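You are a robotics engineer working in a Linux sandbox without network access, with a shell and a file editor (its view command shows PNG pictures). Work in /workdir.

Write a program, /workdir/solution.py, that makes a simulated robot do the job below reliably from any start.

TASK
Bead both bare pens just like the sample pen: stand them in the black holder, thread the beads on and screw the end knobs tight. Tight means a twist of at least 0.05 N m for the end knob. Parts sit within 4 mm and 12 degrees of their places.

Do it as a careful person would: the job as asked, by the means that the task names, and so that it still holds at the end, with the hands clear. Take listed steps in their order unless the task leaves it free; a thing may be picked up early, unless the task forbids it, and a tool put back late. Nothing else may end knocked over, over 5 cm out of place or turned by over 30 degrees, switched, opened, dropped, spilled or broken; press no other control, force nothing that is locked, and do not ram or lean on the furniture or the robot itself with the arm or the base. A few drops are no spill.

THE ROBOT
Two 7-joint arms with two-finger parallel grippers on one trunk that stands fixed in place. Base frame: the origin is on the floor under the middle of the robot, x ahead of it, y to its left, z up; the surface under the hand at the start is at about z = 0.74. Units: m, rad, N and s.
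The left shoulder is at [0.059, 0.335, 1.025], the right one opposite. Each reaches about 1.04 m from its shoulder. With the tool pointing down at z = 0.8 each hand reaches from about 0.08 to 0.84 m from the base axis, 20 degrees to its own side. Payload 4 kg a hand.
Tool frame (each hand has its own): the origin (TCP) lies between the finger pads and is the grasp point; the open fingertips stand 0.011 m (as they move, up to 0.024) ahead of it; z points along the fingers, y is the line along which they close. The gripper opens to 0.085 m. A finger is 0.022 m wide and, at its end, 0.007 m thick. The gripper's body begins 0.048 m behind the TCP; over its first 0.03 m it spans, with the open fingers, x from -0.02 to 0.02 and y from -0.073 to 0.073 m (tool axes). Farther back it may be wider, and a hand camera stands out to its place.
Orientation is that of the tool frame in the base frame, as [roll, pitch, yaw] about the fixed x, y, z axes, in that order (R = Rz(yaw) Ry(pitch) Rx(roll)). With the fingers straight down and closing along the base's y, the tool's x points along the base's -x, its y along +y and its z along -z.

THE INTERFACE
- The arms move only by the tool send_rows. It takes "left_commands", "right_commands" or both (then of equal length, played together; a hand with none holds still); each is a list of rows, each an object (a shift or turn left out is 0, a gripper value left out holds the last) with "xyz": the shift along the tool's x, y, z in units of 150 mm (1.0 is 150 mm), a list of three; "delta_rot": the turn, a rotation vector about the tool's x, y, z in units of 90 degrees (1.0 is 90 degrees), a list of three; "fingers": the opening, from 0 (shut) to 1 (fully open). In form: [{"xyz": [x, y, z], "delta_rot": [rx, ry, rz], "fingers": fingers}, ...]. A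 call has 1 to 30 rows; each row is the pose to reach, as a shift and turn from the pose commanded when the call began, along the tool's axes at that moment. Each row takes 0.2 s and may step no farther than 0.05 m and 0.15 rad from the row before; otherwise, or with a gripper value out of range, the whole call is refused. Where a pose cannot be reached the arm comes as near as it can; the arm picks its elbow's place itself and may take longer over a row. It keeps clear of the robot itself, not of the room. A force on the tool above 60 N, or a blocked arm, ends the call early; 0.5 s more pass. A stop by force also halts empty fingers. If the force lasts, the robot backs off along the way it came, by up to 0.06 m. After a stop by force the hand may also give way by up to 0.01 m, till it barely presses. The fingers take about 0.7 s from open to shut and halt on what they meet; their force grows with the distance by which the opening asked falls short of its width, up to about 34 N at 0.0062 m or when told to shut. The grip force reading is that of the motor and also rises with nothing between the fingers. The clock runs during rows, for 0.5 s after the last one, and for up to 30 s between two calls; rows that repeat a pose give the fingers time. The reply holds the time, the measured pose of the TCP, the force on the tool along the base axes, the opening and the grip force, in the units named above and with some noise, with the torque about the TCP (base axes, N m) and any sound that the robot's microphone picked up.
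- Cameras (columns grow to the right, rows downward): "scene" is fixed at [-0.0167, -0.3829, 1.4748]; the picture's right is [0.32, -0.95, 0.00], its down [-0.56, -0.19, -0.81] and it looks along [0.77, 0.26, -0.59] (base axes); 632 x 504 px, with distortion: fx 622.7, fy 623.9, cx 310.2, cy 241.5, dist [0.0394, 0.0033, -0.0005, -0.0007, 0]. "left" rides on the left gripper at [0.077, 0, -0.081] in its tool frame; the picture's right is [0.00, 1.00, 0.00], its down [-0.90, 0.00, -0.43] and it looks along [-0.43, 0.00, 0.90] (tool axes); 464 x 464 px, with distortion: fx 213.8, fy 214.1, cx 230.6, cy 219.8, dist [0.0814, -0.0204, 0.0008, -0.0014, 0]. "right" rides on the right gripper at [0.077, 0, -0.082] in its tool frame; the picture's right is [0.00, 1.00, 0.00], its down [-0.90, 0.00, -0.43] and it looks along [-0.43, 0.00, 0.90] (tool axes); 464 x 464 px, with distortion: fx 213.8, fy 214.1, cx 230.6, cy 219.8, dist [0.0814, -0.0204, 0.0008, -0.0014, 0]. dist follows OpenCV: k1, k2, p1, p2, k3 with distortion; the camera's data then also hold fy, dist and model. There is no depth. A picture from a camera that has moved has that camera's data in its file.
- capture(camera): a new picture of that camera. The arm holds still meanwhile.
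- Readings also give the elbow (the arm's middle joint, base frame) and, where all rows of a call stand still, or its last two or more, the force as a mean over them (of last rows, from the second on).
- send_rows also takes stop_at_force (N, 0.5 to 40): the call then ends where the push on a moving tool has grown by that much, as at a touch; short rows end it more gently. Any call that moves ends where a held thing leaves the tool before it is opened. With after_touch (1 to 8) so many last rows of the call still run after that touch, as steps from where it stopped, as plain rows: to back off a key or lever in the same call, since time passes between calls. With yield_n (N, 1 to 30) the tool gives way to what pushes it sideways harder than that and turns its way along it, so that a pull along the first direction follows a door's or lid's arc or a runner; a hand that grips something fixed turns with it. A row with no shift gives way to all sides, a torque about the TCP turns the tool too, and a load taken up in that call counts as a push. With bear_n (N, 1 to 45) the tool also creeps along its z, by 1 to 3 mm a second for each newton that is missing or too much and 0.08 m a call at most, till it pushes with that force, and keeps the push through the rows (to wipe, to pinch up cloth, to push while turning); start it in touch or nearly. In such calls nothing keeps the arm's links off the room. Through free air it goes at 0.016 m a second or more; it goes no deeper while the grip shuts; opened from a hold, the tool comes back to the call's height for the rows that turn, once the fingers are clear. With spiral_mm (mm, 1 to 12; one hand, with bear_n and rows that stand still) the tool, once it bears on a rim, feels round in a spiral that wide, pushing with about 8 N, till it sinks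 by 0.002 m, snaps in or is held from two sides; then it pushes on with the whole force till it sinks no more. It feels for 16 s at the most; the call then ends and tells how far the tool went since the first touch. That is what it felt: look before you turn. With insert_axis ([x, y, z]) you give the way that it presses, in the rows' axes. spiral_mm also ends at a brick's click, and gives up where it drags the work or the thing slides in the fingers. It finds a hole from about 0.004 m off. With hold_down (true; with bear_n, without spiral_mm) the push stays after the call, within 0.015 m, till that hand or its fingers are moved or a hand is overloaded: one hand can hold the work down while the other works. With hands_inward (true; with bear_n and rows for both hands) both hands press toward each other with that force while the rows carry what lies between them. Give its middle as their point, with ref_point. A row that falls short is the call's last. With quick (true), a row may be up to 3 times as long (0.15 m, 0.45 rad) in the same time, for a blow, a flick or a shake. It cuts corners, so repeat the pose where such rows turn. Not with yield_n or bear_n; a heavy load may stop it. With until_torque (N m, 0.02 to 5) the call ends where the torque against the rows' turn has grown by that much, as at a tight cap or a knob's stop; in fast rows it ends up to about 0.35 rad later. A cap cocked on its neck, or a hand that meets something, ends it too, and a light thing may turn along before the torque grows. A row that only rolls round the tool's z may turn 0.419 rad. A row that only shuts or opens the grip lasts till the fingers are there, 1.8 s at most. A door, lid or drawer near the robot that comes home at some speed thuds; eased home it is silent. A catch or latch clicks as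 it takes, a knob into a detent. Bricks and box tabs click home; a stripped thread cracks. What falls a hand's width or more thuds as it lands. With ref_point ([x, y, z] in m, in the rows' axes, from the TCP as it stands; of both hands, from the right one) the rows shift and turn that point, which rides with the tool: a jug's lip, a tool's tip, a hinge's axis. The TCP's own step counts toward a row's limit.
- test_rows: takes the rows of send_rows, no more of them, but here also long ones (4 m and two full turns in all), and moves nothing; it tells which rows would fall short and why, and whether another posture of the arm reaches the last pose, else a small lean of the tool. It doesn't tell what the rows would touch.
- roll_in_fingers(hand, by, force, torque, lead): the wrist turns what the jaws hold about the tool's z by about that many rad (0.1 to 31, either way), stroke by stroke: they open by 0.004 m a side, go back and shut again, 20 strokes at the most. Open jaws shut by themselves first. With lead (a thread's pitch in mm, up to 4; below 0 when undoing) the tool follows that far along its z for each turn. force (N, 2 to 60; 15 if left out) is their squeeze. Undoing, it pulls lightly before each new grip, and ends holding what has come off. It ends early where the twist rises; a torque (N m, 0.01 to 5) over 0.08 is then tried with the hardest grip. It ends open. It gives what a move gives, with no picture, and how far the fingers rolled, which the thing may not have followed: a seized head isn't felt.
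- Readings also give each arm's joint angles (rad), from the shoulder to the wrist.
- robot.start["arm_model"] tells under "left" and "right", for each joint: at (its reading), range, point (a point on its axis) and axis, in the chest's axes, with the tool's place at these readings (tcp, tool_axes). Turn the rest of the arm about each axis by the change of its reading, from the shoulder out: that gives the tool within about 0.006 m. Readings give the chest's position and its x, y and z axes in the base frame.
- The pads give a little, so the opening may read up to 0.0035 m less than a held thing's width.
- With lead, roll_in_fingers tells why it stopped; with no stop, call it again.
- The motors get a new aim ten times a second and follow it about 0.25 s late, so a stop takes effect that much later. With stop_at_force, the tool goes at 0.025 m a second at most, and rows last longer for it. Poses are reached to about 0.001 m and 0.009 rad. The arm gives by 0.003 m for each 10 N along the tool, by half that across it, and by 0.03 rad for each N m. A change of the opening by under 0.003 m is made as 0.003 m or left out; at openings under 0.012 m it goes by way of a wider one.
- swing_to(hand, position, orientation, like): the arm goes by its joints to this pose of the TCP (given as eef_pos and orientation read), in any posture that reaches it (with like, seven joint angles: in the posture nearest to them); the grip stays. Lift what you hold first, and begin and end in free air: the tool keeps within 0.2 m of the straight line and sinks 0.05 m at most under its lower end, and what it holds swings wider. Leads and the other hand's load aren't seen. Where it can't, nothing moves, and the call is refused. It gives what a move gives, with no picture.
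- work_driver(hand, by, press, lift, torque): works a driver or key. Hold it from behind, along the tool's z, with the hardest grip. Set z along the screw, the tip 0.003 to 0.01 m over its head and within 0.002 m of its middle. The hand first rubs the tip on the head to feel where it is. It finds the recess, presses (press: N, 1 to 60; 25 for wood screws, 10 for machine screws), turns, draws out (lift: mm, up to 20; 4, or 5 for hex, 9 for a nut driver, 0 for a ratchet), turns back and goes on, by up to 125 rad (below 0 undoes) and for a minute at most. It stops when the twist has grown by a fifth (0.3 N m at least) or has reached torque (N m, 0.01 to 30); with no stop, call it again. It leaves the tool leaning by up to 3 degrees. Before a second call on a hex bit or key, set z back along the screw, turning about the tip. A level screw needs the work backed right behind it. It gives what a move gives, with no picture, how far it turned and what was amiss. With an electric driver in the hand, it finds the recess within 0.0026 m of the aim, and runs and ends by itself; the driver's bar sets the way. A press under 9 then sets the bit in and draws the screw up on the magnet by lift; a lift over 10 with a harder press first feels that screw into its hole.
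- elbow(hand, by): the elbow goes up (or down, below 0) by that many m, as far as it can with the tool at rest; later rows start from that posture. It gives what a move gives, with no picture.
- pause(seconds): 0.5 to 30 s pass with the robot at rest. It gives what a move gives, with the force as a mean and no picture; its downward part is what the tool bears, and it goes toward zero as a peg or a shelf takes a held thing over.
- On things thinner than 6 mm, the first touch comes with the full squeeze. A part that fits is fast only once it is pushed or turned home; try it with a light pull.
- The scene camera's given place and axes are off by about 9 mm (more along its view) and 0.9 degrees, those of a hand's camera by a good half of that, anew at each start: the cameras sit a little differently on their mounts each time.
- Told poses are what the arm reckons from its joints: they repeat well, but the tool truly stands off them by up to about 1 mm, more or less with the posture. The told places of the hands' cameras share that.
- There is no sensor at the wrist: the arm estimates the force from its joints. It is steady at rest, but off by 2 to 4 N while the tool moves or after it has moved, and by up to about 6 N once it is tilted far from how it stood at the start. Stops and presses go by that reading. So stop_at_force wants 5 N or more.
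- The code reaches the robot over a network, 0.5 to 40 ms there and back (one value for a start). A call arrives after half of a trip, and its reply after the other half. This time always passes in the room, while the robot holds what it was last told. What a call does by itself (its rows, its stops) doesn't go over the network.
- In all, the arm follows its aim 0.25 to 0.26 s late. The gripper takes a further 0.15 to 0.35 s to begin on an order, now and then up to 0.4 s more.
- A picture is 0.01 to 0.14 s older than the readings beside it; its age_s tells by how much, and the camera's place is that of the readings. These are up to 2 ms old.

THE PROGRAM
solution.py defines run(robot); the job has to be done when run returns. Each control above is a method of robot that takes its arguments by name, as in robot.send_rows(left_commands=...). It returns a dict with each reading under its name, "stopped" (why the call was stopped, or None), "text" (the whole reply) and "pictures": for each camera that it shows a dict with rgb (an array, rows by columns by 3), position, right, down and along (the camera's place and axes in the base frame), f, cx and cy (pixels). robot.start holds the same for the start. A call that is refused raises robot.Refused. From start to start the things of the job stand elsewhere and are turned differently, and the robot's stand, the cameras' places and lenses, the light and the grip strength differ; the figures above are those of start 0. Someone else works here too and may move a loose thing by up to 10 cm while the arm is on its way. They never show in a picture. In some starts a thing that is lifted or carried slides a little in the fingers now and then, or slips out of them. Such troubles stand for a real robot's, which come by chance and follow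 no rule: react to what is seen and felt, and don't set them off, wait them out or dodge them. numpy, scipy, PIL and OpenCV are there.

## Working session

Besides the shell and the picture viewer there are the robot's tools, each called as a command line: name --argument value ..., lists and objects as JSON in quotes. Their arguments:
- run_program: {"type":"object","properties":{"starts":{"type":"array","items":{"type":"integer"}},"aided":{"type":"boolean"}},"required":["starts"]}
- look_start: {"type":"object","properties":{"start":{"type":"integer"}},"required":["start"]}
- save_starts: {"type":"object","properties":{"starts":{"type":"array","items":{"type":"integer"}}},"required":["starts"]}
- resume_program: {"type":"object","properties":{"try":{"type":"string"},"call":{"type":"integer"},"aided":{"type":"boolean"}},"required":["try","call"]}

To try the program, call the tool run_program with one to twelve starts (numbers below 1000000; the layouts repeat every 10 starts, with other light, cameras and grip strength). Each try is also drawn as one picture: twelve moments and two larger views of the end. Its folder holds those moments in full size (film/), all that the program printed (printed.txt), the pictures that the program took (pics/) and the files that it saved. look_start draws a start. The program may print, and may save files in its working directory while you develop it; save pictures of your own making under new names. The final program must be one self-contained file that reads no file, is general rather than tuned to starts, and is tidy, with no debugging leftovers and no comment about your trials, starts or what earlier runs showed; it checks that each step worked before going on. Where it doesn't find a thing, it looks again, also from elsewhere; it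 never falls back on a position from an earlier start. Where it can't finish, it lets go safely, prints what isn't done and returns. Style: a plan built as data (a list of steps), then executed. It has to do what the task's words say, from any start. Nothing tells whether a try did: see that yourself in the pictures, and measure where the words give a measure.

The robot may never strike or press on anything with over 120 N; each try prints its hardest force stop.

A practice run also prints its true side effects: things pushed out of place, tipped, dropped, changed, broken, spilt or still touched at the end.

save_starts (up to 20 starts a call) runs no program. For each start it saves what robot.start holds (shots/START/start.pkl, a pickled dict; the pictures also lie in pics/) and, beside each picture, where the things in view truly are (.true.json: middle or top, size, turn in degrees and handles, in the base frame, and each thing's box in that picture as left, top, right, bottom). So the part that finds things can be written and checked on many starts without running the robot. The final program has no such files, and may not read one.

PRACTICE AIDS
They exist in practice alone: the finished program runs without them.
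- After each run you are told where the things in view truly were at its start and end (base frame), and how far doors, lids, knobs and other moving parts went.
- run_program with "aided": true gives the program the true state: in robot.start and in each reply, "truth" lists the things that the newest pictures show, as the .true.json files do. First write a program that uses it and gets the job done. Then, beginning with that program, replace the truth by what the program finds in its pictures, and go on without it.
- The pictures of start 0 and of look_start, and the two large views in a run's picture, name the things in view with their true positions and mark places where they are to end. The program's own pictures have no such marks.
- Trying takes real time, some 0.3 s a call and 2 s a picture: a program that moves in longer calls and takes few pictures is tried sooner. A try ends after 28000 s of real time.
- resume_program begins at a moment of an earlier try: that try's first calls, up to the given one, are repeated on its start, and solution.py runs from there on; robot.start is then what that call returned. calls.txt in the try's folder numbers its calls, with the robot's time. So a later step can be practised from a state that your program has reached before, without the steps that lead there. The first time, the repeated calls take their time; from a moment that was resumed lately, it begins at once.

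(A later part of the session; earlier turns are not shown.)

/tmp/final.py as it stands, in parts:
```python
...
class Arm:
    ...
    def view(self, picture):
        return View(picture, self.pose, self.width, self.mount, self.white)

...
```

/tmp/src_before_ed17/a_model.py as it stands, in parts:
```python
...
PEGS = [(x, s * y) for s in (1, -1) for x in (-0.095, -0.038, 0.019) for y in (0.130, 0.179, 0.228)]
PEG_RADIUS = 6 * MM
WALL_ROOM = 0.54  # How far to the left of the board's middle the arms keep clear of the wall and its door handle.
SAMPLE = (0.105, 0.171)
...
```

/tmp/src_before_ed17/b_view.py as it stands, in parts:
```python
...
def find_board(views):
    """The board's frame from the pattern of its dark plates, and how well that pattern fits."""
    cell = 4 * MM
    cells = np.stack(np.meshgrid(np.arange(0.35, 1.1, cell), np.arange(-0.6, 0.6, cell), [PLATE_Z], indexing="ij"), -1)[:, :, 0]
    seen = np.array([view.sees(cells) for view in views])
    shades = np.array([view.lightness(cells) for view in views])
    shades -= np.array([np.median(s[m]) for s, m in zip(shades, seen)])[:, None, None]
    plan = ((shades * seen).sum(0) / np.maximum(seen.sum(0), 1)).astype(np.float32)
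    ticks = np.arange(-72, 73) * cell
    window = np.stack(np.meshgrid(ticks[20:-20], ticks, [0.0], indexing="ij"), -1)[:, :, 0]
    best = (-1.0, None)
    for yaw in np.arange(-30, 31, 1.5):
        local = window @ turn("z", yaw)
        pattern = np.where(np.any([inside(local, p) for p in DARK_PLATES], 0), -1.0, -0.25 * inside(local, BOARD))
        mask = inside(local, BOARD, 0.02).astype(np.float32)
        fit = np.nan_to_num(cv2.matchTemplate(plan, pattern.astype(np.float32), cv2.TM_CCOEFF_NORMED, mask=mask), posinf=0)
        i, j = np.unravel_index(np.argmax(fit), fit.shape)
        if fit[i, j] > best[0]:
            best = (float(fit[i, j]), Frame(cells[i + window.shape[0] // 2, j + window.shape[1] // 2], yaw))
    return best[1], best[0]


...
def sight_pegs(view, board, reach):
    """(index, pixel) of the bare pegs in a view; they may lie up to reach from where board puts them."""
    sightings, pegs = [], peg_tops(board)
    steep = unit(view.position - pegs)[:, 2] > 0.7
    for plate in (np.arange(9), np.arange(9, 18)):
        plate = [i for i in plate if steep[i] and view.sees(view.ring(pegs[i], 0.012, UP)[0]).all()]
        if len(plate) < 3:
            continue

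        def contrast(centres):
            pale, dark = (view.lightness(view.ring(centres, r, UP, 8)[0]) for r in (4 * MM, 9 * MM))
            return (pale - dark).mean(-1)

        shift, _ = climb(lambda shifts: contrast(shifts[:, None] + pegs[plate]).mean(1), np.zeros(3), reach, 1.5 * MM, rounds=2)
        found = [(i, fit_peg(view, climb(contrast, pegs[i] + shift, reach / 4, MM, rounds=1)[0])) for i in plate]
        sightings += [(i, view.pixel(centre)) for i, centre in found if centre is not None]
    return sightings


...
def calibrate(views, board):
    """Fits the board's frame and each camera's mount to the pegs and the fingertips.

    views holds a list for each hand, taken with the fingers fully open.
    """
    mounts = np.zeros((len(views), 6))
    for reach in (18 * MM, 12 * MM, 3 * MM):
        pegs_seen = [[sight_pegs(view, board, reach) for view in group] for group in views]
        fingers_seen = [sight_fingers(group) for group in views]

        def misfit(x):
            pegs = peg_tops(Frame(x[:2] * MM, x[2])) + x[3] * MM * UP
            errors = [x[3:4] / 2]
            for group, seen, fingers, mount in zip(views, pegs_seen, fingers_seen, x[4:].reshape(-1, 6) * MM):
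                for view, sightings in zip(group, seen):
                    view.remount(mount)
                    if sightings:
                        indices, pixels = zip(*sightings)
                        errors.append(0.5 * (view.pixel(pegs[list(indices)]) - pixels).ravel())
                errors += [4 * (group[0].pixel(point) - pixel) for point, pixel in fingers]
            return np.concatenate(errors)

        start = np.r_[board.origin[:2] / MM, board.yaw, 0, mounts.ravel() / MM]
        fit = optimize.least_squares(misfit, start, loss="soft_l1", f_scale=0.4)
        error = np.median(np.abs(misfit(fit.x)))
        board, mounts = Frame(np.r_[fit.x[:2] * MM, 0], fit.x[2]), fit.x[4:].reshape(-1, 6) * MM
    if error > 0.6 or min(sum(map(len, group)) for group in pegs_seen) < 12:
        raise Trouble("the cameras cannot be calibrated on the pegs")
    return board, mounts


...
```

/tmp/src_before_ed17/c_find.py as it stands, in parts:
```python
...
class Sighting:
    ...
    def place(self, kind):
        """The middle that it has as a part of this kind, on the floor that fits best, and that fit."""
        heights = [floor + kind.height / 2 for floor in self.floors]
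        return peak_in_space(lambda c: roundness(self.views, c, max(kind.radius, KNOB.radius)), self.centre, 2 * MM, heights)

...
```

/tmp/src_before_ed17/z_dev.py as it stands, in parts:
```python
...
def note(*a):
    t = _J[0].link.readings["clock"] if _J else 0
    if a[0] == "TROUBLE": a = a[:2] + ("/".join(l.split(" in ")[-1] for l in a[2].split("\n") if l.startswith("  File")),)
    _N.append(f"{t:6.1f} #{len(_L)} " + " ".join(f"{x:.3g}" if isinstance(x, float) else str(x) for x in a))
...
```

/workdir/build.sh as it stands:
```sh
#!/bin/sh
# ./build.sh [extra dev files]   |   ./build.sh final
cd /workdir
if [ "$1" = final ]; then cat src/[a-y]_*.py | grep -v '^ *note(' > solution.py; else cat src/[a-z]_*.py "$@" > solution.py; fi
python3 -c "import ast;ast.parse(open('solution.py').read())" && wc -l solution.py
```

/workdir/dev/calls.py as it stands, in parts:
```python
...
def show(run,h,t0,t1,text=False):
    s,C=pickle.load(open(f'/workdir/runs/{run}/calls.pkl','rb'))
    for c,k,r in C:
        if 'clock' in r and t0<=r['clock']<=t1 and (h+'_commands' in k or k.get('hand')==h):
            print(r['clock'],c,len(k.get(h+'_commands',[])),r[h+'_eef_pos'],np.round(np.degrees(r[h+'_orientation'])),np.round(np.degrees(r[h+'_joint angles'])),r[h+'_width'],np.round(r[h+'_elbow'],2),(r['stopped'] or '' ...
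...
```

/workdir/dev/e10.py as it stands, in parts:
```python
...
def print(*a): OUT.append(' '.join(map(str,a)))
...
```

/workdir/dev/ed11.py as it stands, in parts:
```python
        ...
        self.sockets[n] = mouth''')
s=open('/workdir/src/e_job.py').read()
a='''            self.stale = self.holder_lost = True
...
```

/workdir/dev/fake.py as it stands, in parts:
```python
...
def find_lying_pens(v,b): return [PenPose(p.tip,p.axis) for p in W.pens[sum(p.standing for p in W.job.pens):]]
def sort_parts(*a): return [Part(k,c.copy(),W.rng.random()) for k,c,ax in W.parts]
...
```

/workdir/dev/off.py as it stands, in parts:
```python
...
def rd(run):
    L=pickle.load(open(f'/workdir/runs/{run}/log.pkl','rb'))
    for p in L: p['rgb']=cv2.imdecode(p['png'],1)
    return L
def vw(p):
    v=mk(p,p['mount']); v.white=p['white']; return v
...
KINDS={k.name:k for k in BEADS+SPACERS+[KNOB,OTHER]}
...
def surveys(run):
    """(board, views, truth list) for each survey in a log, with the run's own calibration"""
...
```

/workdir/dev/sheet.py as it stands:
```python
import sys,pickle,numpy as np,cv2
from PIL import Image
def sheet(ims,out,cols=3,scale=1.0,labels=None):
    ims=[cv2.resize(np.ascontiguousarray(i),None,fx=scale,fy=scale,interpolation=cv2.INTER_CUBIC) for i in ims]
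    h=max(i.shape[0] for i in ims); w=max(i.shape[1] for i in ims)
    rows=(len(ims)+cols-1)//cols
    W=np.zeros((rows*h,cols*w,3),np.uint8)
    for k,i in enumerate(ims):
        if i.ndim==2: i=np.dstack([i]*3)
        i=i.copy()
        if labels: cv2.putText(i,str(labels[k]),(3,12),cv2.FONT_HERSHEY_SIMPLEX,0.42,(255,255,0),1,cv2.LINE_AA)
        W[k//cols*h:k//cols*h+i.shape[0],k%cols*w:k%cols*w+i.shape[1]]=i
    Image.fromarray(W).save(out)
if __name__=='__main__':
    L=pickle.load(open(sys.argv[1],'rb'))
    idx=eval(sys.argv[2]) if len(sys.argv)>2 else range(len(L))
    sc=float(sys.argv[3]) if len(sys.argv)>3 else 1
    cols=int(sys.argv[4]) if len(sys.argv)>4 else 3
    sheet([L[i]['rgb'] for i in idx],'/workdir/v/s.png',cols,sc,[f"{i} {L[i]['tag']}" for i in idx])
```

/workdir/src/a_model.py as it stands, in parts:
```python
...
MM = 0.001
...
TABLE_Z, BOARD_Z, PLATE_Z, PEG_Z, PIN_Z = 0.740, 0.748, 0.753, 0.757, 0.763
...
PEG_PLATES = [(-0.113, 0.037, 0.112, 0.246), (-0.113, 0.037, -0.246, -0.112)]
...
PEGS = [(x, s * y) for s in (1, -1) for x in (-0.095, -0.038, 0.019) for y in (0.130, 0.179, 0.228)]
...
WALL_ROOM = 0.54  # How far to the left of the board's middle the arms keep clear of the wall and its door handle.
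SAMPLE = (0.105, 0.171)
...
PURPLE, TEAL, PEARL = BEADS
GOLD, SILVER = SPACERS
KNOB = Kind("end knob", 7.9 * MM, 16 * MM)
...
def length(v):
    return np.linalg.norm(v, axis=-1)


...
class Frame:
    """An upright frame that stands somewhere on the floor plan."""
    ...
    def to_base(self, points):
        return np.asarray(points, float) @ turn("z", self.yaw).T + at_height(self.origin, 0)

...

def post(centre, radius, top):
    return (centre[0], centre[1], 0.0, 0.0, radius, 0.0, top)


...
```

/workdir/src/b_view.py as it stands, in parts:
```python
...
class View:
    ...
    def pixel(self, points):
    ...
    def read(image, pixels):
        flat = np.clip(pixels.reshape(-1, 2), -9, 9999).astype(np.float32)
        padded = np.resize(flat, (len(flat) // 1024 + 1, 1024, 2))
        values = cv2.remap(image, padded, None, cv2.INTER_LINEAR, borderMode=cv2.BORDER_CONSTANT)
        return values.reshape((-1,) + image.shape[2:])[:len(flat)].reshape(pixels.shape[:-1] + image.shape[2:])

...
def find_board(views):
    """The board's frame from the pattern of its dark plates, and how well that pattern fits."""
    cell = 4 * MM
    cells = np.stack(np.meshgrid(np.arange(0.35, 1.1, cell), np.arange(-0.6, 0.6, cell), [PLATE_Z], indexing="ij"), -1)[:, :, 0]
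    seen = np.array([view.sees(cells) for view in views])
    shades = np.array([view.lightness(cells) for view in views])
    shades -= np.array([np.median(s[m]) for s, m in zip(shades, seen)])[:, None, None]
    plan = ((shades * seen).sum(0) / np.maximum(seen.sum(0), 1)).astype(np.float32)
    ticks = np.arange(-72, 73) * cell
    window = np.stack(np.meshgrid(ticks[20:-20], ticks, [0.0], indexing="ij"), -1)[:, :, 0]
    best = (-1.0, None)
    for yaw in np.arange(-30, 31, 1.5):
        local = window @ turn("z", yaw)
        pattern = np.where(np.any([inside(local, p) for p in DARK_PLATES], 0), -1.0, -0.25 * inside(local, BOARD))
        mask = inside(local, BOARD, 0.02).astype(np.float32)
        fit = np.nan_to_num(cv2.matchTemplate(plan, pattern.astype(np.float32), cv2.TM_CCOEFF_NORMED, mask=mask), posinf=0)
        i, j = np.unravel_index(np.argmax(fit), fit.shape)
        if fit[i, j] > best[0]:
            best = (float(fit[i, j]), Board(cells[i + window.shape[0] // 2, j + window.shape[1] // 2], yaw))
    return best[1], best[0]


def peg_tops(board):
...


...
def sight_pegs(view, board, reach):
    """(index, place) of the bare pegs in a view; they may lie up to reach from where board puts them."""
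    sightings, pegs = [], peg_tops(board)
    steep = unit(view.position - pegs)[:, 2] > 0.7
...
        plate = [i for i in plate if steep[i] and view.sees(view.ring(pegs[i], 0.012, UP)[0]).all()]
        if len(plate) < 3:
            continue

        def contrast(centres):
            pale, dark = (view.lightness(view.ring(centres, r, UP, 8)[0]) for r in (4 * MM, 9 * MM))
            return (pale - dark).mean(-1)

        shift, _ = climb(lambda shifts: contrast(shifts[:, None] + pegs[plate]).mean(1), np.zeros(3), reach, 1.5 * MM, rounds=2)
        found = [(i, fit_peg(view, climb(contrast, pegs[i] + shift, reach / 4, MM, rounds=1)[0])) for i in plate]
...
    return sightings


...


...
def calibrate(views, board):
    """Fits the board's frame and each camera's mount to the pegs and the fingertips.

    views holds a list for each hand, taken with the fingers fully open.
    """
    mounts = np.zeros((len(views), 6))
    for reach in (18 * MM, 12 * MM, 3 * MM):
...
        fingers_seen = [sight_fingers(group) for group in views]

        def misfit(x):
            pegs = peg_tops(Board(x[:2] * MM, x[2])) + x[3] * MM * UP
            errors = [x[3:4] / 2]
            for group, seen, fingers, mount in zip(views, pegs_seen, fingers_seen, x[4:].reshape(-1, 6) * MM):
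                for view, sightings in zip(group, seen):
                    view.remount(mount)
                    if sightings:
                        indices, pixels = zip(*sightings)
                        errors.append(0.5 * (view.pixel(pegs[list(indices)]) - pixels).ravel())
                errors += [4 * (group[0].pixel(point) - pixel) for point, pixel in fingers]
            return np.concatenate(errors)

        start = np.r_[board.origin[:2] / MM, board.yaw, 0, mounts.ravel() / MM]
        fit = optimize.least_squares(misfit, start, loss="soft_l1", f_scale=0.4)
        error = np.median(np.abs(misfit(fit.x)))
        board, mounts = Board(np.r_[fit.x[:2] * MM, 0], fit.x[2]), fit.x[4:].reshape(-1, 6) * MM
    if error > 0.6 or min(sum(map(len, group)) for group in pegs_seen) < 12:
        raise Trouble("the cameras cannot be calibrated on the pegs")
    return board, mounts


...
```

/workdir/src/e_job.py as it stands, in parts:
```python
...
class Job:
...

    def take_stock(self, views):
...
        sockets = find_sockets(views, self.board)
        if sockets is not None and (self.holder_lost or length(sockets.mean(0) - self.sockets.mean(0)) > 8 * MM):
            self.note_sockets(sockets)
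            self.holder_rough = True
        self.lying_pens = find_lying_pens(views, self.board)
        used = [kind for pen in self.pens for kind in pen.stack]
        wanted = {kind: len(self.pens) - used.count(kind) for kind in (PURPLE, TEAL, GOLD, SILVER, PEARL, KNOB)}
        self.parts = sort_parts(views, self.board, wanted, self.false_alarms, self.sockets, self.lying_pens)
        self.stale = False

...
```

```bash
cd /workdir && cat src/f_plan.py src/d_arm.py dev/off.py
```

```text
# ---------------------------------------------------------------- the plan

TRIES = 8


@dataclass(frozen=True)
class Step:
    """An action of the job, and a check that it has worked; an action without one checks itself."""
    title: str
    action: tuple
    check: tuple = None


def make_plan():
    pens, places = range(2), range(len(BEADS + SPACERS))
    return ([Step("find the board and the parts", (Job.get_bearings,)),
             Step("read the sample pen", (Job.read_sample,)),
             Step("see that the holder stands firm", (Job.steady_holder,))]
            + [Step(f"stand pen {n + 1} in the holder", (Job.stand_pen, n), (Job.pen_stands, n)) for n in pens]
            + [Step(f"thread part {place + 1} onto pen {n + 1}", (Job.thread, n, place), (Job.carries, n, place + 1))
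               for n in pens for place in places]
            + [step for n in pens for step in (
                Step(f"put the end knob on pen {n + 1}", (Job.put_on_knob, n), (Job.carries, n, len(places) + 1)),
                Step(f"screw the end knob of pen {n + 1} tight", (Job.screw_tight, n), (Job.is_tight, n)))]
            + [Step("look both pens over", (Job.inspect,))])


def carry_out(job, step):
    """Does a step, and again after a trouble; tells whether it is done."""
    def call(method, *arguments):
        return method(job, *arguments)

    for attempt in range(TRIES):
        try:
            if attempt:
                job.recover()
                if step.check and call(*step.check):
                    return True
            call(*step.action)
            if step.check is None or call(*step.check):
                return True
            print(f"{step.title}: the check shows that it has not worked")
        except Trouble as trouble:
            print(f"{step.title}: {trouble}")
            note("TROUBLE", trouble, traceback.format_exc())
    return False


def run(robot):
    job, plan = Job(robot), make_plan()
    for index, step in enumerate(plan):
        note("STEP", step.title)
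        if not carry_out(job, step):
            try:
                job.abandon()
            except Trouble as trouble:
                print(f"The hands could not be cleared: {trouble}")
            print("Not done:", "; ".join(rest.title for rest in plan[index:]))
            return
    print("Both pens stand in the holder, beaded like the sample, with their end knobs tight.")

# ---------------------------------------------------------------- moving the arms

ROW_SHIFT, ROW_TURN, CARRYING_SHIFT = 0.04, 0.125, 0.02
TRAVEL_MARGIN, ELBOW_MARGIN = 0.018, 0.06


def raised(pose, height):
    return pose[0] + height * UP, pose[1]


def placed(points, pose):
    """Points given in tool axes, in the base frame."""
    return np.asarray(points) @ pose[1].T + pose[0]


def pose_with(point, place, axes):
    """The pose that has this point of the tool at that place."""
    return place - axes @ point, axes


def line(start, goal, step=ROW_SHIFT, pivot=np.zeros(3)):
    """Poses after start up to goal, along which the pivot goes straight."""
    a, b, swing = placed(pivot, start), placed(pivot, goal), rotvec(start[1].T @ goal[1])
    count = int(max(length(b - a) / step, length(goal[0] - start[0]) / ROW_SHIFT, length(swing) / ROW_TURN)) + 1
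    return [pose_with(pivot, a + t * (b - a), start[1] @ rotation(t * swing)) for t in np.arange(1, count + 1) / count]


class Link:
    """The robot and its newest readings."""

    def __init__(self, robot):
        self.robot, self.readings = robot, dict(robot.start)

    def call(self, control, **arguments):
        try:
            reply = getattr(self.robot, control)(**arguments)
        except self.robot.Refused as refusal:
            raise Trouble(f"{control} was refused: {refusal}")
        self.readings.update(reply)
        return reply


class Arm:
    def __init__(self, link, name, side):
        self.link, self.name, self.side = link, name, side
        self.mount, self.white = np.zeros(6), np.zeros(2)
        self.load, self.put_back = np.zeros((0, 3)), None
        self.wall, self.lag = 0.45, np.zeros(3)

    def reading(self, name):
        return np.array(self.link.readings[f"{self.name}_{name}"])

    @property
    def pose(self):
        return self.reading("eef_pos"), Rotation.from_euler("xyz", self.reading("orientation")).as_matrix()

    @property
    def width(self):
        return float(self.reading("width"))

    @property
    def joints(self):
        return np.degrees(self.reading("joint angles"))

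    def bearing_from(self, point):
        return bearing(SHOULDER * [1, self.side, 1] - point)

    def look(self):
        picture = self.link.call("capture", camera=self.name)["pictures"][self.name]
        return View(picture, self.pose, self.width, self.mount, self.white)

    def beyond_wall(self, pose):
        return placed(hand_solids(FULL_OPENING).reshape(-1, 3), pose)[:, 1].max() + 0.01 - self.wall

    def strain(self, *poses):
        strain = max(posture(*pose, self.side, self.wall - ELBOW_MARGIN)[0] for pose in poses)
        return strain if strain < 2.5 and max(map(self.beyond_wall, poses)) < 0 else np.inf

    def rows_clear_of_wall(self, poses):
        """How many of these poses the arm can go through at once; the elbow is raised where it nears the wall."""
        if self.side < 0:
            return len(poses)
        for raise_first in (False, True):
            if raise_first:
                self.link.call("elbow", hand=self.name, by=0.3)
            spare = self.wall - ELBOW_MARGIN - follow(self.joints, [self.pose] + poses, self.side)[0]
            count = int(np.argmax(np.r_[spare, -1] < 0))
            if count:
                return min(count, 8 + int(np.argmax(np.r_[spare[8:], -1] < 0.04)))
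        count = int(np.argmax(np.r_[spare, -1] < -0.02))
        if not count:
            raise OutOfReach(f"the {self.name} elbow would meet the wall")
        return min(count, 3)

    def send(self, poses, widths=None, **options):
        """Plays poses, with an opening for each or for all; tells whether a force ended it."""
        widths = widths if isinstance(widths, list) else [widths] * len(poses)
        position, axes = self.pose[0] + self.lag, self.pose[1]
        self.lag, short = np.zeros(3), length(poses[-1][0] - position) < 0.03
        while poses:
            count, rows = self.rows_clear_of_wall(poses[:30]), []
            for pose, width in zip(poses[:count], widths):
                rows.append({"xyz": list((pose[0] - position) @ axes / 0.15),
                             "delta_rot": list(rotvec(axes.T @ pose[1]) / (np.pi / 2))})
                if width is not None:
                    rows[-1]["fingers"] = min(width / FULL_OPENING, 1.0)
            stopped = self.link.call("send_rows", **{f"{self.name}_commands": rows}, **options)["stopped"]
            if stopped and options and "force" in stopped:
                return True
            if stopped:
                raise Trouble(f"the {self.name} arm stopped: {stopped}")
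            (position, axes), poses, widths = pose, poses[count:], widths[count:]
        if short:  # Most of what a short move misses by is play in the joints, which the next move should not chase.
            self.lag = 0.6 * (position - self.pose[0])
        return False

    def grip(self, width):
        self.send([(self.pose[0] + self.lag, self.pose[1])], width)
        return self.width

    def release(self, width):
        self.load, self.put_back = np.zeros((0, 3)), None
        self.grip(width)

    def move(self, goal, step=ROW_SHIFT, pivot=np.zeros(3), rest=0):
        self.send(line(self.pose, goal, step, pivot) + [goal] * rest)

    def feel(self, goal, step=5 * MM, force=7):
        """Goes straight toward goal till it touches something; tells whether it did."""
        return self.send(line(self.pose, goal, step), stop_at_force=force) or length(self.pose[0] - goal[0]) > 2.5 * MM

    def settle(self, goal, pivot, tolerance=0.6 * MM):
        for _ in range(2):
            if length(placed(pivot, self.pose) - placed(pivot, goal)) < tolerance:
                break
            self.move(goal, rest=1)

    def joint_way(self, postures, goal):
        """Poses from here to goal as the joints would go through these postures, but never under the straight line."""
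        start = self.pose
        marks = np.r_[0, np.cumsum(np.abs(np.diff(postures, axis=0)).sum(1) + 1e-6)]
        shares = np.linspace(0, 1, int(marks[-1] / 4) + 3)
        joints = np.stack([np.interp(shares * marks[-1], marks, angles) for angles in np.transpose(postures)], 1)
        model = [linkage(q, self.side)[1] for q in joints]
        shift, swing = start[0] - model[0][0], rotvec(model[0][1].T @ start[1])
        way = [start]
        for t, (position, axes) in zip(shares, model):
            pose = position + (1 - t) * shift, axes @ rotation((1 - t) * swing)
            pose[0][2] = max(pose[0][2], start[0][2] + t * (goal[0][2] - start[0][2]))
            if length(pose[0] - way[-1][0]) > 0.7 * ROW_SHIFT or length(rotvec(way[-1][1].T @ pose[1])) > 0.7 * ROW_TURN:
                way.append(pose)
        return way + [goal]

    def ways_to(self, goal):
        """Ways to goal: straight, by the joints, and by the joints with the wrist kept bent while the forearm rolls.

        On the straight way a load is kept low as far as it can be, so that it would not fall far.
        """
        way = [self.pose] + line(self.pose, goal)
        if len(self.load) and goal[0][2] > way[0][0][2] + 0.02:
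            way = [(at_height(position, way[0][0][2]), axes) for position, axes in way] + [goal]
        yield way
        first, last = self.joints, posture(*goal, self.side, self.wall - ELBOW_MARGIN)[1]
        if last is not None:
            yield self.joint_way([first, last], goal)
            for bend in (55, -55):
                yield self.joint_way([first] + [np.r_[q[:5], bend, q[6]] for q in (first, last)] + [last], goal)

    def over_obstacles(self, way, obstacles, skin):
        """The way kept off the wall and lifted over the obstacles: the poses that rise straight up, and the rest."""
        way = way[:1] + [(pose[0] - [0, max(self.beyond_wall(pose), 0) * min(index / 3, 1), 0], pose[1])
                         for index, pose in enumerate(way[1:-1], 1)] + way[-1:]
        heights = []
        for pose in way:
            sideways, upward = gaps(placed(skin, pose), obstacles)
            heights.append(pose[0][2] + max(0, TRAVEL_MARGIN - upward[sideways < TRAVEL_MARGIN].min()))
        lifted = np.array([h > pose[0][2] for h, pose in zip(heights, way)])
        heights = np.maximum(heights, ndimage.maximum_filter1d(heights * lifted, 3))
        heights = np.minimum(np.maximum.accumulate(heights), np.maximum.accumulate(heights[::-1])[::-1])
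        high = [(at_height(position, z), axes) for (position, axes), z in zip(way, heights)]
        rise = line(way[0], high[0], 0.025) + [high[0]] if high[0][0][2] > way[0][0][2] + MM else []
        cruise = [pose for a, b in zip(high, high[1:]) for pose in line(a, b, CARRYING_SHIFT if len(self.load) else ROW_SHIFT)]
        descent = [high[-1]] * 2 + line(high[-1], way[-1], 0.025) if high[-1][0][2] > way[-1][0][2] + MM else []
        return rise, cruise + descent + [way[-1]] * 2

    def route(self, goal, obstacles, width=None):
        """The effort and the two legs of the way to goal that leaves the arm most at ease."""
        widths = {round(self.width, 3), round(width or self.width, 3)}
        skin = np.vstack([cloud[::3] for w in widths for cloud in hand_points(w)] + [self.load])
        best = (np.inf, None)
        for way in self.ways_to(goal):
            rise, rest = self.over_obstacles(way, obstacles, skin)
            elbow, strain = follow(self.joints, [self.pose] + rise + rest, self.side)
            cramped = max(elbow.max() - self.wall + ELBOW_MARGIN, 0) / 0.025
            effort = strain[-1] + strain.max() / 2 + cramped
            detour = len(rest) / 80 + 5 * np.mean([pose[0][2] for pose in rest]) if len(self.load) else len(rest) / 40
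            best = min(best, (effort + detour, (rise, rest)), key=lambda option: option[0])
            if effort < 0.55:
                break
        return best

    def travel(self, goal, obstacles, width=None):
        """Goes to goal over the obstacles, leaving and arriving straight up and down where it is tight."""
        _, (rise, rest) = self.route(goal, obstacles, width)
        self.send(rise + rest, [None] * len(rise) + [width] * len(rest))
        if length(self.pose[0] - goal[0]) > 5 * MM or length(rotvec(self.pose[1].T @ goal[1])) > 0.05:
            raise OutOfReach(f"the {self.name} arm fell short of its goal")
import sys,pickle,glob,time,json
sys.path.insert(0,'/workdir/dev')
from sheet import sheet
for f in sorted(glob.glob('/workdir/src/[a-y]_*.py')): exec(compile(open(f).read(),f,'exec'))
np.set_printoptions(precision=3,suppress=True,linewidth=170)
def mk(p,mount=np.zeros(6)):
    s=p['state']; h=p['cam']
    v=View(p,(np.array(s[h+'_eef_pos']),Rotation.from_euler('xyz',s[h+'_orientation']).as_matrix()),s[h+'_width'],mount,np.zeros(2)); v.pic=p; return v
LOGS=['/workdir/runs/015_start0/log.pkl']+[f'/workdir/runs/016_start{i}/log.pkl' for i in (1,2,3,4,7,8)]
def load(f,tags=('sv',)):
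    C=pickle.load(open('/workdir/dev/cals.pkl','rb')); L=pickle.load(open(f,'rb')); o,yaw,m=C[f]; b=Frame(o,yaw); V=[]
    for k,h in enumerate(('left','right')):
        W=[mk(p,m[k]) for p in L if p['cam']==h and p['tag'].startswith('sv')]; w=white_balance(W,b)
        W=[mk(p,m[k]) for p in L if p['cam']==h and p['tag'].startswith(tags)]
        for v in W: v.white=w
        V+=W
    seen={}
    for p in L:
        for x in p['state'].get('truth',[]): seen[(x['name'],)+tuple(np.round(x['centre'],2))]=x
    return b,V,list(seen.values())
def crop(v,c,half=0.016,n=130):
    d=unit(c-v.position); u=unit(np.cross(d,[1,0,0.0])); w=np.cross(d,u); t=np.linspace(-half,half,n)
    uv=v.pixel(c+t[None,:,None]*u+t[:,None,None]*w).astype(np.float32)
    return cv2.remap(v.rgb.astype(np.uint8),uv[...,0],uv[...,1],cv2.INTER_CUBIC)
def rd(run):
    L=pickle.load(open(f'/workdir/runs/{run}/log.pkl','rb'))
    for p in L: p['rgb']=cv2.imdecode(p['png'],1)
    return L
def vw(p):
    v=mk(p,p['mount']); v.white=p['white']; return v
def survey_of(run):
    """calibrated survey views, board, truth for a new-format log"""
    L=rd(run); S=[p for p in L if 'get_bearings' in p['tag']]
    V=[[mk(p) for p in S if p['cam']==h] for h in ('left','right')]
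    b,fit=find_board([V[0][0],V[1][0]]); b,m=calibrate(V,b)
    for g in V:
        w=white_balance(g,b)
        for v in g: v.white=w
    seen={}
    for p in S:
        for x in p['state'].get('truth',[]): seen[(x['name'],)+tuple(np.round(x['centre'],2))]=x
    return b,V[0][1:]+V[1][1:],list(seen.values())
def note(*a): print('   note',*a)
KINDS={k.name:k for k in BEADS+SPACERS+[KNOB,OTHER]}
def job_at(p):
    """a Job in the state of a log entry, on a robot that cannot move"""
    class R: start=p['state']; Refused=KeyError
    j=Job(R); j.board=Frame(*p['board']); j.sockets=p['sockets']; j.parts=[Part(KINDS[n],c,1) for n,c in p['parts']]
    j.holder_lost=j.holder_rough=False; j.order=[PURPLE,SILVER,PEARL,GOLD,TEAL]
    for pen,s,l in zip(j.pens,p['stacks'],p['leans']): pen.stack=[KINDS[k] for k in s]; pen.lean=l; pen.standing=bool(np.any(l))
    for a in j.arms: a.wall=j.board.origin[1]+WALL_ROOM
    return j
def surveys(run):
    """(board, views, truth list) for each survey in a log, with the run's own calibration"""
    L=rd(run); later={h:next(p for p in L if p['cam']==h and 'get_bearings' not in p['tag']) for h in ('left','right')}
    b=Frame(*later['left']['board']); groups=[]; last=-9
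    for i,p in enumerate(L):
        if '/tour' in p['tag']:
            if i!=last+1: groups.append([])
            groups[-1].append(p); last=i
    for g in groups:
        V=[]; seen={}
        for p in g:
            v=mk(p,later[p['cam']]['mount']); v.white=later[p['cam']]['white']; V.append(v)
            for x in p['state'].get('truth',[]): seen[(x['name'],)+tuple(np.round(x['centre'],2))]=x
        yield b,V,list(seen.values())
```

```bash
cd /workdir && cp -r src /tmp/src_before_ed17 && cat > dev/ed17.py <<'EOF'
import re
def sub(path, old, new, count=1):
    s = open(path).read(); assert s.count(old) >= 1, (path, old); 
    if count == 1: assert s.count(old) == 1, (path, old, s.count(old))
    open(path, 'w').write(s.replace(old, new))
sub('src/a_model.py', '''def post(centre, radius, top):''', '''@dataclass
class Board(Frame):
    """The work board's frame, and how far each peg has been pushed with its loose plate."""
    pushed: np.ndarray = field(default_factory=lambda: np.zeros((len(PEGS), 3)))


def post(centre, radius, top):''')
sub('src/a_model.py', '''PEG_RADIUS = 6 * MM
''', '''PEG_RADIUS, PEGS_BY_PLATE = 6 * MM, np.arange(len(PEGS)).reshape(len(PEG_PLATES), -1)
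''')
sub('src/b_view.py', "Frame(cells[i + window", "Board(cells[i + window")
sub('src/b_view.py', "    return board.to_base([(x, y, PEG_Z) for x, y in PEGS])\n", "    return board.to_base([(x, y, PEG_Z) for x, y in PEGS]) + board.pushed\n")
sub('src/b_view.py', '''"""(index, pixel) of the bare pegs''', '''"""(index, place) of the bare pegs''')
sub('src/b_view.py', "for plate in (np.arange(9), np.arange(9, 18)):", "for plate in PEGS_BY_PLATE:")
sub('src/b_view.py', '''        sightings += [(i, view.pixel(centre)) for i, centre in found if centre is not None]
    return sightings
''', '''        sightings += [(i, centre) for i, centre in found if centre is not None]
    return sightings


def track_pegs(views, board):
    """Where a peg plate has been pushed, moves its pegs to where they show."""
    pegs, sightings = peg_tops(board), [sighting for view in views for sighting in sight_pegs(view, board, 24 * MM)]
    for plate in PEGS_BY_PLATE:
        pairs = np.float32([(pegs[i, :2], place[:2]) for i, place in sightings if i in plate]) / MM
        if len(pairs) >= 6 and np.median(length(pairs[:, 1] - pairs[:, 0])) > 1.5:
            motion, agreeing = cv2.estimateAffinePartial2D(pairs[:, 0].copy(), pairs[:, 1].copy(), ransacReprojThreshold=1.5)
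            if motion is not None and agreeing.mean() > 0.6 and abs(length(motion[:, 0]) - 1) < 0.03:
                board.pushed[plate, :2] += pegs[plate, :2] @ motion[:, :2].T + motion[:, 2] * MM - pegs[plate, :2]
''')
sub('src/b_view.py', "pegs_seen = [[sight_pegs(view, board, reach) for view in group] for group in views]",
    "pegs_seen = [[[(i, view.pixel(place)) for i, place in sight_pegs(view, board, reach)] for view in group] for group in views]")
sub('src/b_view.py', "pegs = peg_tops(Frame(x[:2] * MM, x[2]))", "pegs = peg_tops(Board(x[:2] * MM, x[2]))")
sub('src/b_view.py', "board, mounts = Frame(np.r_[fit.x[:2]", "board, mounts = Board(np.r_[fit.x[:2]")
sub('src/e_job.py', '''    def take_stock(self, views):
''', '''    def take_stock(self, views):
        track_pegs(views, self.board)
        note("pegs", np.abs(self.board.pushed).max() / MM)
''')
EOF
python3 dev/ed17.py && grep -ln "Frame(" dev/off.py dev/fake.py dev/mkresume.py src/z_dev.py; grep -n "Frame(" dev/off.py dev/fake.py dev/mkresume.py src/z_dev.py | cut -c1-200; cat src/z_dev.py
```

```text
dev/off.py
dev/fake.py
dev/mkresume.py
dev/off.py:11:    C=pickle.load(open('/workdir/dev/cals.pkl','rb')); L=pickle.load(open(f,'rb')); o,yaw,m=C[f]; b=Frame(o,yaw); V=[]
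dev/off.py:48:    j=Job(R); j.board=Frame(*p['board']); j.sockets=p['sockets']; j.parts=[Part(KINDS[n],c,1) for n,c in p['parts']]
dev/off.py:56:    b=Frame(*later['left']['board']); groups=[]; last=-9
dev/fake.py:103:    lay=LAY[seed%10]; rng=W.rng=np.random.default_rng(seed); W.board=Frame(*lay['board']); W.parts=[]; W.pens=[]
dev/mkresume.py:11:    job.board, job.sockets = Frame({A(p['board'][0])}, {float(p['board'][1])}), {A(p['sockets'])}

# ================= development only =================
import pickle, sys, time, traceback
np.set_printoptions(precision=2, suppress=True, linewidth=200)
_N, _L, _J, _C = [], [], [], []
def note(*a):
    t = _J[0].link.readings["clock"] if _J else 0
    if a[0] == "TROUBLE": a = a[:2] + ("/".join(l.split(" in ")[-1] for l in a[2].split("\n") if l.startswith("  File")),)
    _N.append(f"{t:6.1f} #{len(_L)} " + " ".join(f"{x:.3g}" if isinstance(x, float) else str(x) for x in a))
_init, _look = Job.__init__, Arm.look
def _init2(self, robot):
    _init(self, robot); _J.append(self)
Job.__init__ = _init2
def _look2(self):
    v = _look(self); j = _J[0]; f = sys._getframe(1); names = []
    while f and f.f_code.co_name != "carry_out":
        if not f.f_code.co_name.startswith("<"): names.append(f.f_code.co_name)
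        f = f.f_back
    r = self.link.readings; pic = {k: x for k, x in r["pictures"][self.name].items() if k != "rgb"}
    _L.append(dict(pic, cam=self.name, tag="/".join(names[::-1]), png=cv2.imencode(".png", r["pictures"][self.name]["rgb"])[1],
                   state={k: x for k, x in r.items() if k not in ("pictures", "text", "arm_model")}, mount=self.mount, white=self.white,
                   board=None if j.board is None else (j.board.origin, j.board.yaw), sockets=None if j.sockets is None else j.sockets.copy(),
                   stacks=[[k.name for k in p.stack] for p in j.pens], leans=[p.lean for p in j.pens],
                   parts=[(p.kind.name, p.centre) for p in j.parts]))
    v.index = len(_L) - 1
    if self.put_back is not None and r.get("truth"):
        p, ax = self.pose; t = min(r["truth"], key=lambda t: length(np.array(t["centre"]) - p))
        _L[-1]["held"] = (t["name"], (np.array(t["centre"]) - p) @ ax / MM, t["tilt"])
    return v
Arm.look = _look2
_stock = Job.take_stock
def _stock2(self, views):
    _stock(self, views)
    note("stock", [(p.kind.name[:6], round(float(p.score), 2), *np.round(p.centre, 3).tolist()) for p in self.parts], len(self.lying_pens), None if self.sockets is None else np.round(self.sockets, 3).tolist())
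Job.take_stock = _stock2
_call = Link.call
def _call2(self, control, **k):
    r = _call(self, control, **k)
    _C.append((control, k, {a: x for a, x in r.items() if a not in ("pictures", "arm_model", "truth")}))
    if "heard" in r["text"]: note("HEARD", [l for l in r["text"].split("\n") if "heard" in l])
    if r["stopped"] and "as much as was asked" not in r["stopped"]: note("STOPPED", r["stopped"])
    return r
Link.call = _call2
_run = run
def run(robot):
    t0 = time.time()
    try: _run(robot)
    except Exception: note(traceback.format_exc()); print(traceback.format_exc()[-300:])
    open("notes.txt", "w").write("\n".join(_N) + "\n"); pickle.dump(_L, open("log.pkl", "wb")); pickle.dump((_J[0].link.robot.start, _C), open("calls.pkl", "wb"))
    print("real", round(time.time() - t0))
```

```bash
cd /workdir && sed -i 's/b=Frame(o,yaw)/b=Board(o,yaw)/; s/j.board=Frame(/j.board=Board(/; s/b=Frame(\*later/b=Board(*later/' dev/off.py && sed -i 's/W.board=Frame(/W.board=Board(/' dev/fake.py && sed -i 's/job.sockets = Frame(/job.sockets = Board(/' dev/mkresume.py && cat > dev/t52.py <<'EOF'
exec(open('/workdir/dev/off.py').read())
L=rd('030_start29'); b=Board(*L[-1]['board']); groups=[]; last=-9
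for i,p in enumerate(L):
    if '/tour' in p['tag']:
        if i!=last+1: groups.append([])
        groups[-1].append(p); last=i
for g in groups[:4]:
    V=[vw(p) for p in g]; t=time.time(); track_pegs(V,b); dt=time.time()-t
    print(len(V), round(dt,2), (b.pushed[[0,8,9,11,15,17],:2]/MM).round(1).tolist())
    used=[KINDS[k] for s in g[0]['stacks'] for k in s]
    wanted={k:2-used.count(k) for k in (PURPLE,TEAL,GOLD,SILVER,PEARL,KNOB)}
    pens=find_lying_pens(V,b)
    print('   ',[(p.kind.name[:6],round(float(p.score),2),*np.round(p.centre,3).tolist()) for p in sort_parts(V,b,wanted,[],g[0]['sockets'],pens)])
for run in ['027_start%d'%i for i in range(20,29)]:
    for b,V,_ in surveys(run):
        track_pegs(V,b); print(run,len(V),round(np.abs(b.pushed).max()/MM,1), end=' | ')
EOF
python3 dev/t52.py
```

```text
bash: 10386 Killed                     python3 dev/t52.py
```

```bash
cd /workdir && free -m; ps aux --sort=-rss | head -5 | cut -c1-200; ls -la runs/030_start29/log.pkl; cat /sys/fs/cgroup/memory.max 2>/dev/null; df -h /workdir /tmp | tail -2
```

```text
               total        used        free      shared  buff/cache   available
Mem:            3984         250        3829          13          56        3733
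Swap:              0           0           0
USER       PID %CPU %MEM    VSZ   RSS TTY      STAT START   TIME COMMAND
root         1  0.2  0.3  65880 14104 ?        S<Ll  2026   3:18 /process_api --firecracker-init --addr 0.0.0.0:2024 --max-ws-buffer-size 32768 --block-local-connections --log-vsock-port 5002 --contro
agent    10408  0.0  0.1   7112  4236 ?        R    12:55   0:00 ps aux --sort=-rss
agent      449  0.0  0.0   6444  3812 ?        Ss    2026   0:00 bash /dev/fd/3
-rw-r--r-- 1 agent agent 109848488 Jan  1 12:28 runs/030_start29/log.pkl
/dev/vda        252G  7.5G   74G  10% /
/dev/vda        252G  7.5G   74G  10% /
```

```bash
cd /workdir && sed -i 's/^for g in groups\[:4\]:/import resource\nmem=lambda: resource.getrusage(0).ru_maxrss>>10\nprint([len(g) for g in groups], mem())\nfor g in groups[:4]:/; s/print(len(V), round(dt,2),/print(len(V), mem(), round(dt,2),/' dev/t52.py && (ulimit -v 3500000; time timeout 400 python3 -u dev/t52.py 2>&1 | tail -20 | cut -c1-900)
```

```text
    [('purple', 0.48, 0.554, 0.368, 0.748), ('purple', 0.38, 0.699, 0.19, 0.761), ('teal b', 0.38, 0.71, 0.254, 0.765), ('teal b', 0.38, 0.66, -0.24, 0.748), ('gold s', 0.59, 0.595, 0.205, 0.761), ('gold s', 0.47, 0.653, -0.16, 0.761), ('silver', 0.51, 0.71, -0.164, 0.761), ('silver', 0.47, 0.71, 0.303, 0.761), ('pearl ', 0.35, 0.652, 0.205, 0.765), ('pearl ', 0.22, 0.534, -0.048, 0.748), ('end kn', 0.21, 0.537, 0.298, 0.748), ('end kn', 0.08, 0.814, -0.05, 0.756), ('other ', 0.32, 0.716, -0.068, 0.765), ('other ', 0.31, 0.652, 0.302, 0.765), ('other ', 0.0, 0.603, -0.06, 0.765)]
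14 666 0.13 [[0.0, 0.0], [0.0, 0.0], [7.5, -4.2], [1.2, -3.9], [7.1, -11.6], [0.8, -11.3]]
    [('purple', 0.49, 0.554, 0.368, 0.748), ('purple', 0.39, 0.699, 0.19, 0.761), ('teal b', 0.37, 0.709, 0.253, 0.765), ('teal b', 0.36, 0.66, -0.24, 0.748), ('gold s', 0.59, 0.595, 0.204, 0.761), ('gold s', 0.45, 0.653, -0.16, 0.761), ('silver', 0.55, 0.71, -0.164, 0.761), ('silver', 0.51, 0.71, 0.302, 0.761), ('pearl ', 0.3, 0.652, 0.205, 0.765), ('pearl ', 0.23, 0.534, -0.048, 0.748), ('end kn', 0.21, 0.537, 0.297, 0.748), ('end kn', 0.08, 0.814, -0.05, 0.756), ('other ', 0.33, 0.716, -0.068, 0.765), ('other ', 0.32, 0.653, 0.303, 0.765), ('other ', 0.0, 0.603, -0.06, 0.765)]
14 671 0.13 [[0.0, 0.0], [0.0, 0.0], [7.5, -4.2], [1.2, -3.9], [7.1, -11.6], [0.8, -11.3]]
    [('teal b', 0.38, 0.66, -0.24, 0.748), ('gold s', 0.46, 0.652, -0.16, 0.761), ('silver', 0.54, 0.71, -0.164, 0.761), ('pearl ', 0.22, 0.534, -0.048, 0.748), ('end kn', 0.19, 0.537, 0.297, 0.748), ('end kn', 0.14, 0.814, -0.049, 0.756), ('other ', 0.35, 0.716, -0.068, 0.765), ('other ', 0.33, 0.653, 0.303, 0.765), ('other ', 0.0, 0.603, -0.06, 0.765)]
14 672 0.11 [[0.0, 0.0], [0.0, 0.0], [7.5, -4.2], [1.2, -3.9], [7.1, -11.6], [0.8, -11.3]]
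    [('teal b', 0.38, 0.659, -0.24, 0.748), ('gold s', 0.47, 0.653, -0.16, 0.761), ('silver', 0.56, 0.71, -0.164, 0.761), ('pearl ', 0.23, 0.534, -0.048, 0.748), ('end kn', 0.18, 0.537, 0.298, 0.748), ('end kn', 0.14, 0.814, -0.05, 0.756), ('other ', 0.35, 0.716, -0.068, 0.765), ('other ', 0.34, 0.652, 0.302, 0.765), ('other ', 0.0, 0.603, -0.06, 0.765)]
027_start20 18 0.0 | 027_start21 18 0.0 | 027_start22 18 0.0 | 027_start23 18 0.0 | 027_start23 14 0.0 | Traceback (most recent call last):
  File "/workdir/dev/t52.py", line 18, in <module>
    for b,V,_ in surveys(run):
                 ~~~~~~~^^^^^
  File "<string>", line 64, in surveys
  File "<string>", line 8, in mk
  File "/workdir/src/b_view.py", line 18, in __init__
    self.tensor = self.edge_tensor()
                  ~~~~~~~~~~~~~~~~^^
  File "/workdir/src/b_view.py", line 38, in edge_tensor
    channels = cv2.merge([(r + g + b) / 3, 1.6 * (r - g), 0.8 * (r + g - 2 * b)])
cv2.error: OpenCV(4.12.0) /io/opencv/modules/core/src/alloc.cpp:73: error: (-4:Insufficient memory) Failed to allocate 2583552 bytes in function 'OutOfMemoryError'

real	0m40.504s
user	0m45.155s
sys	0m2.848s
```

```bash
cd /workdir && python3 - <<'EOF'
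def sub(path, old, new):
    s = open(path).read(); assert s.count(old) == 1, (path, old, s.count(old)); open(path, 'w').write(s.replace(old, new))
sub('src/b_view.py', '''        pegs_seen = [[[(i, view.pixel(place)) for i, place in sight_pegs(view, board, reach)] for view in group] for group in views]
''', '''        pegs_seen = [[[(index, view.pixel(place)) for index, place in sight_pegs(view, board, reach)] for view in group]
                     for group in views]
''')
EOF
./build.sh final && awk 'length>132{print FILENAME": "FNR": "length}' solution.py; wc -l solution.py; grep -n "note\b\|traceback" solution.py | head; python3 -m pyflakes solution.py 2>&1 | head; python3 - <<'EOF'
import re,ast
s=open('/workdir/solution.py').read(); t=ast.parse(s)
names=set()
for n in ast.walk(t):
    if isinstance(n,(ast.FunctionDef,ast.ClassDef)): names.add(n.name)
for n in t.body:
    if isinstance(n,ast.Assign):
        for x in ast.walk(n):
            if isinstance(x,ast.Name) and isinstance(x.ctx,ast.Store): names.add(x.id)
print([n for n in names if len(re.findall(r'\b'+n+r'\b',s))<2])
EOF
(time timeout 550 python3 dev/fake.py 0 2) 2>&1 | tail -12 | cut -c1-250
```

```text
2260 solution.py
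2260 solution.py
python3.13: No module named pyflakes
[]
0 OK t=786 pics=192 re=0 elb=0 ey=0.48 ez=1.01 cpu=42 flip[l [21, 22, 32, 112, 122, -32, -114] screw_tight/park]
1 OK t=835 pics=195 re=1 elb=5 ey=0.48 ez=1.01 cpu=40

real	1m22.893s
user	1m21.824s
sys	0m0.843s
```

```bash
cd /workdir && ./build.sh && grep -c "_restore" solution.py; python3 -c "import ast;ast.parse(open('/workdir/solution.py').read())"
```

```text
2335 solution.py
0
```

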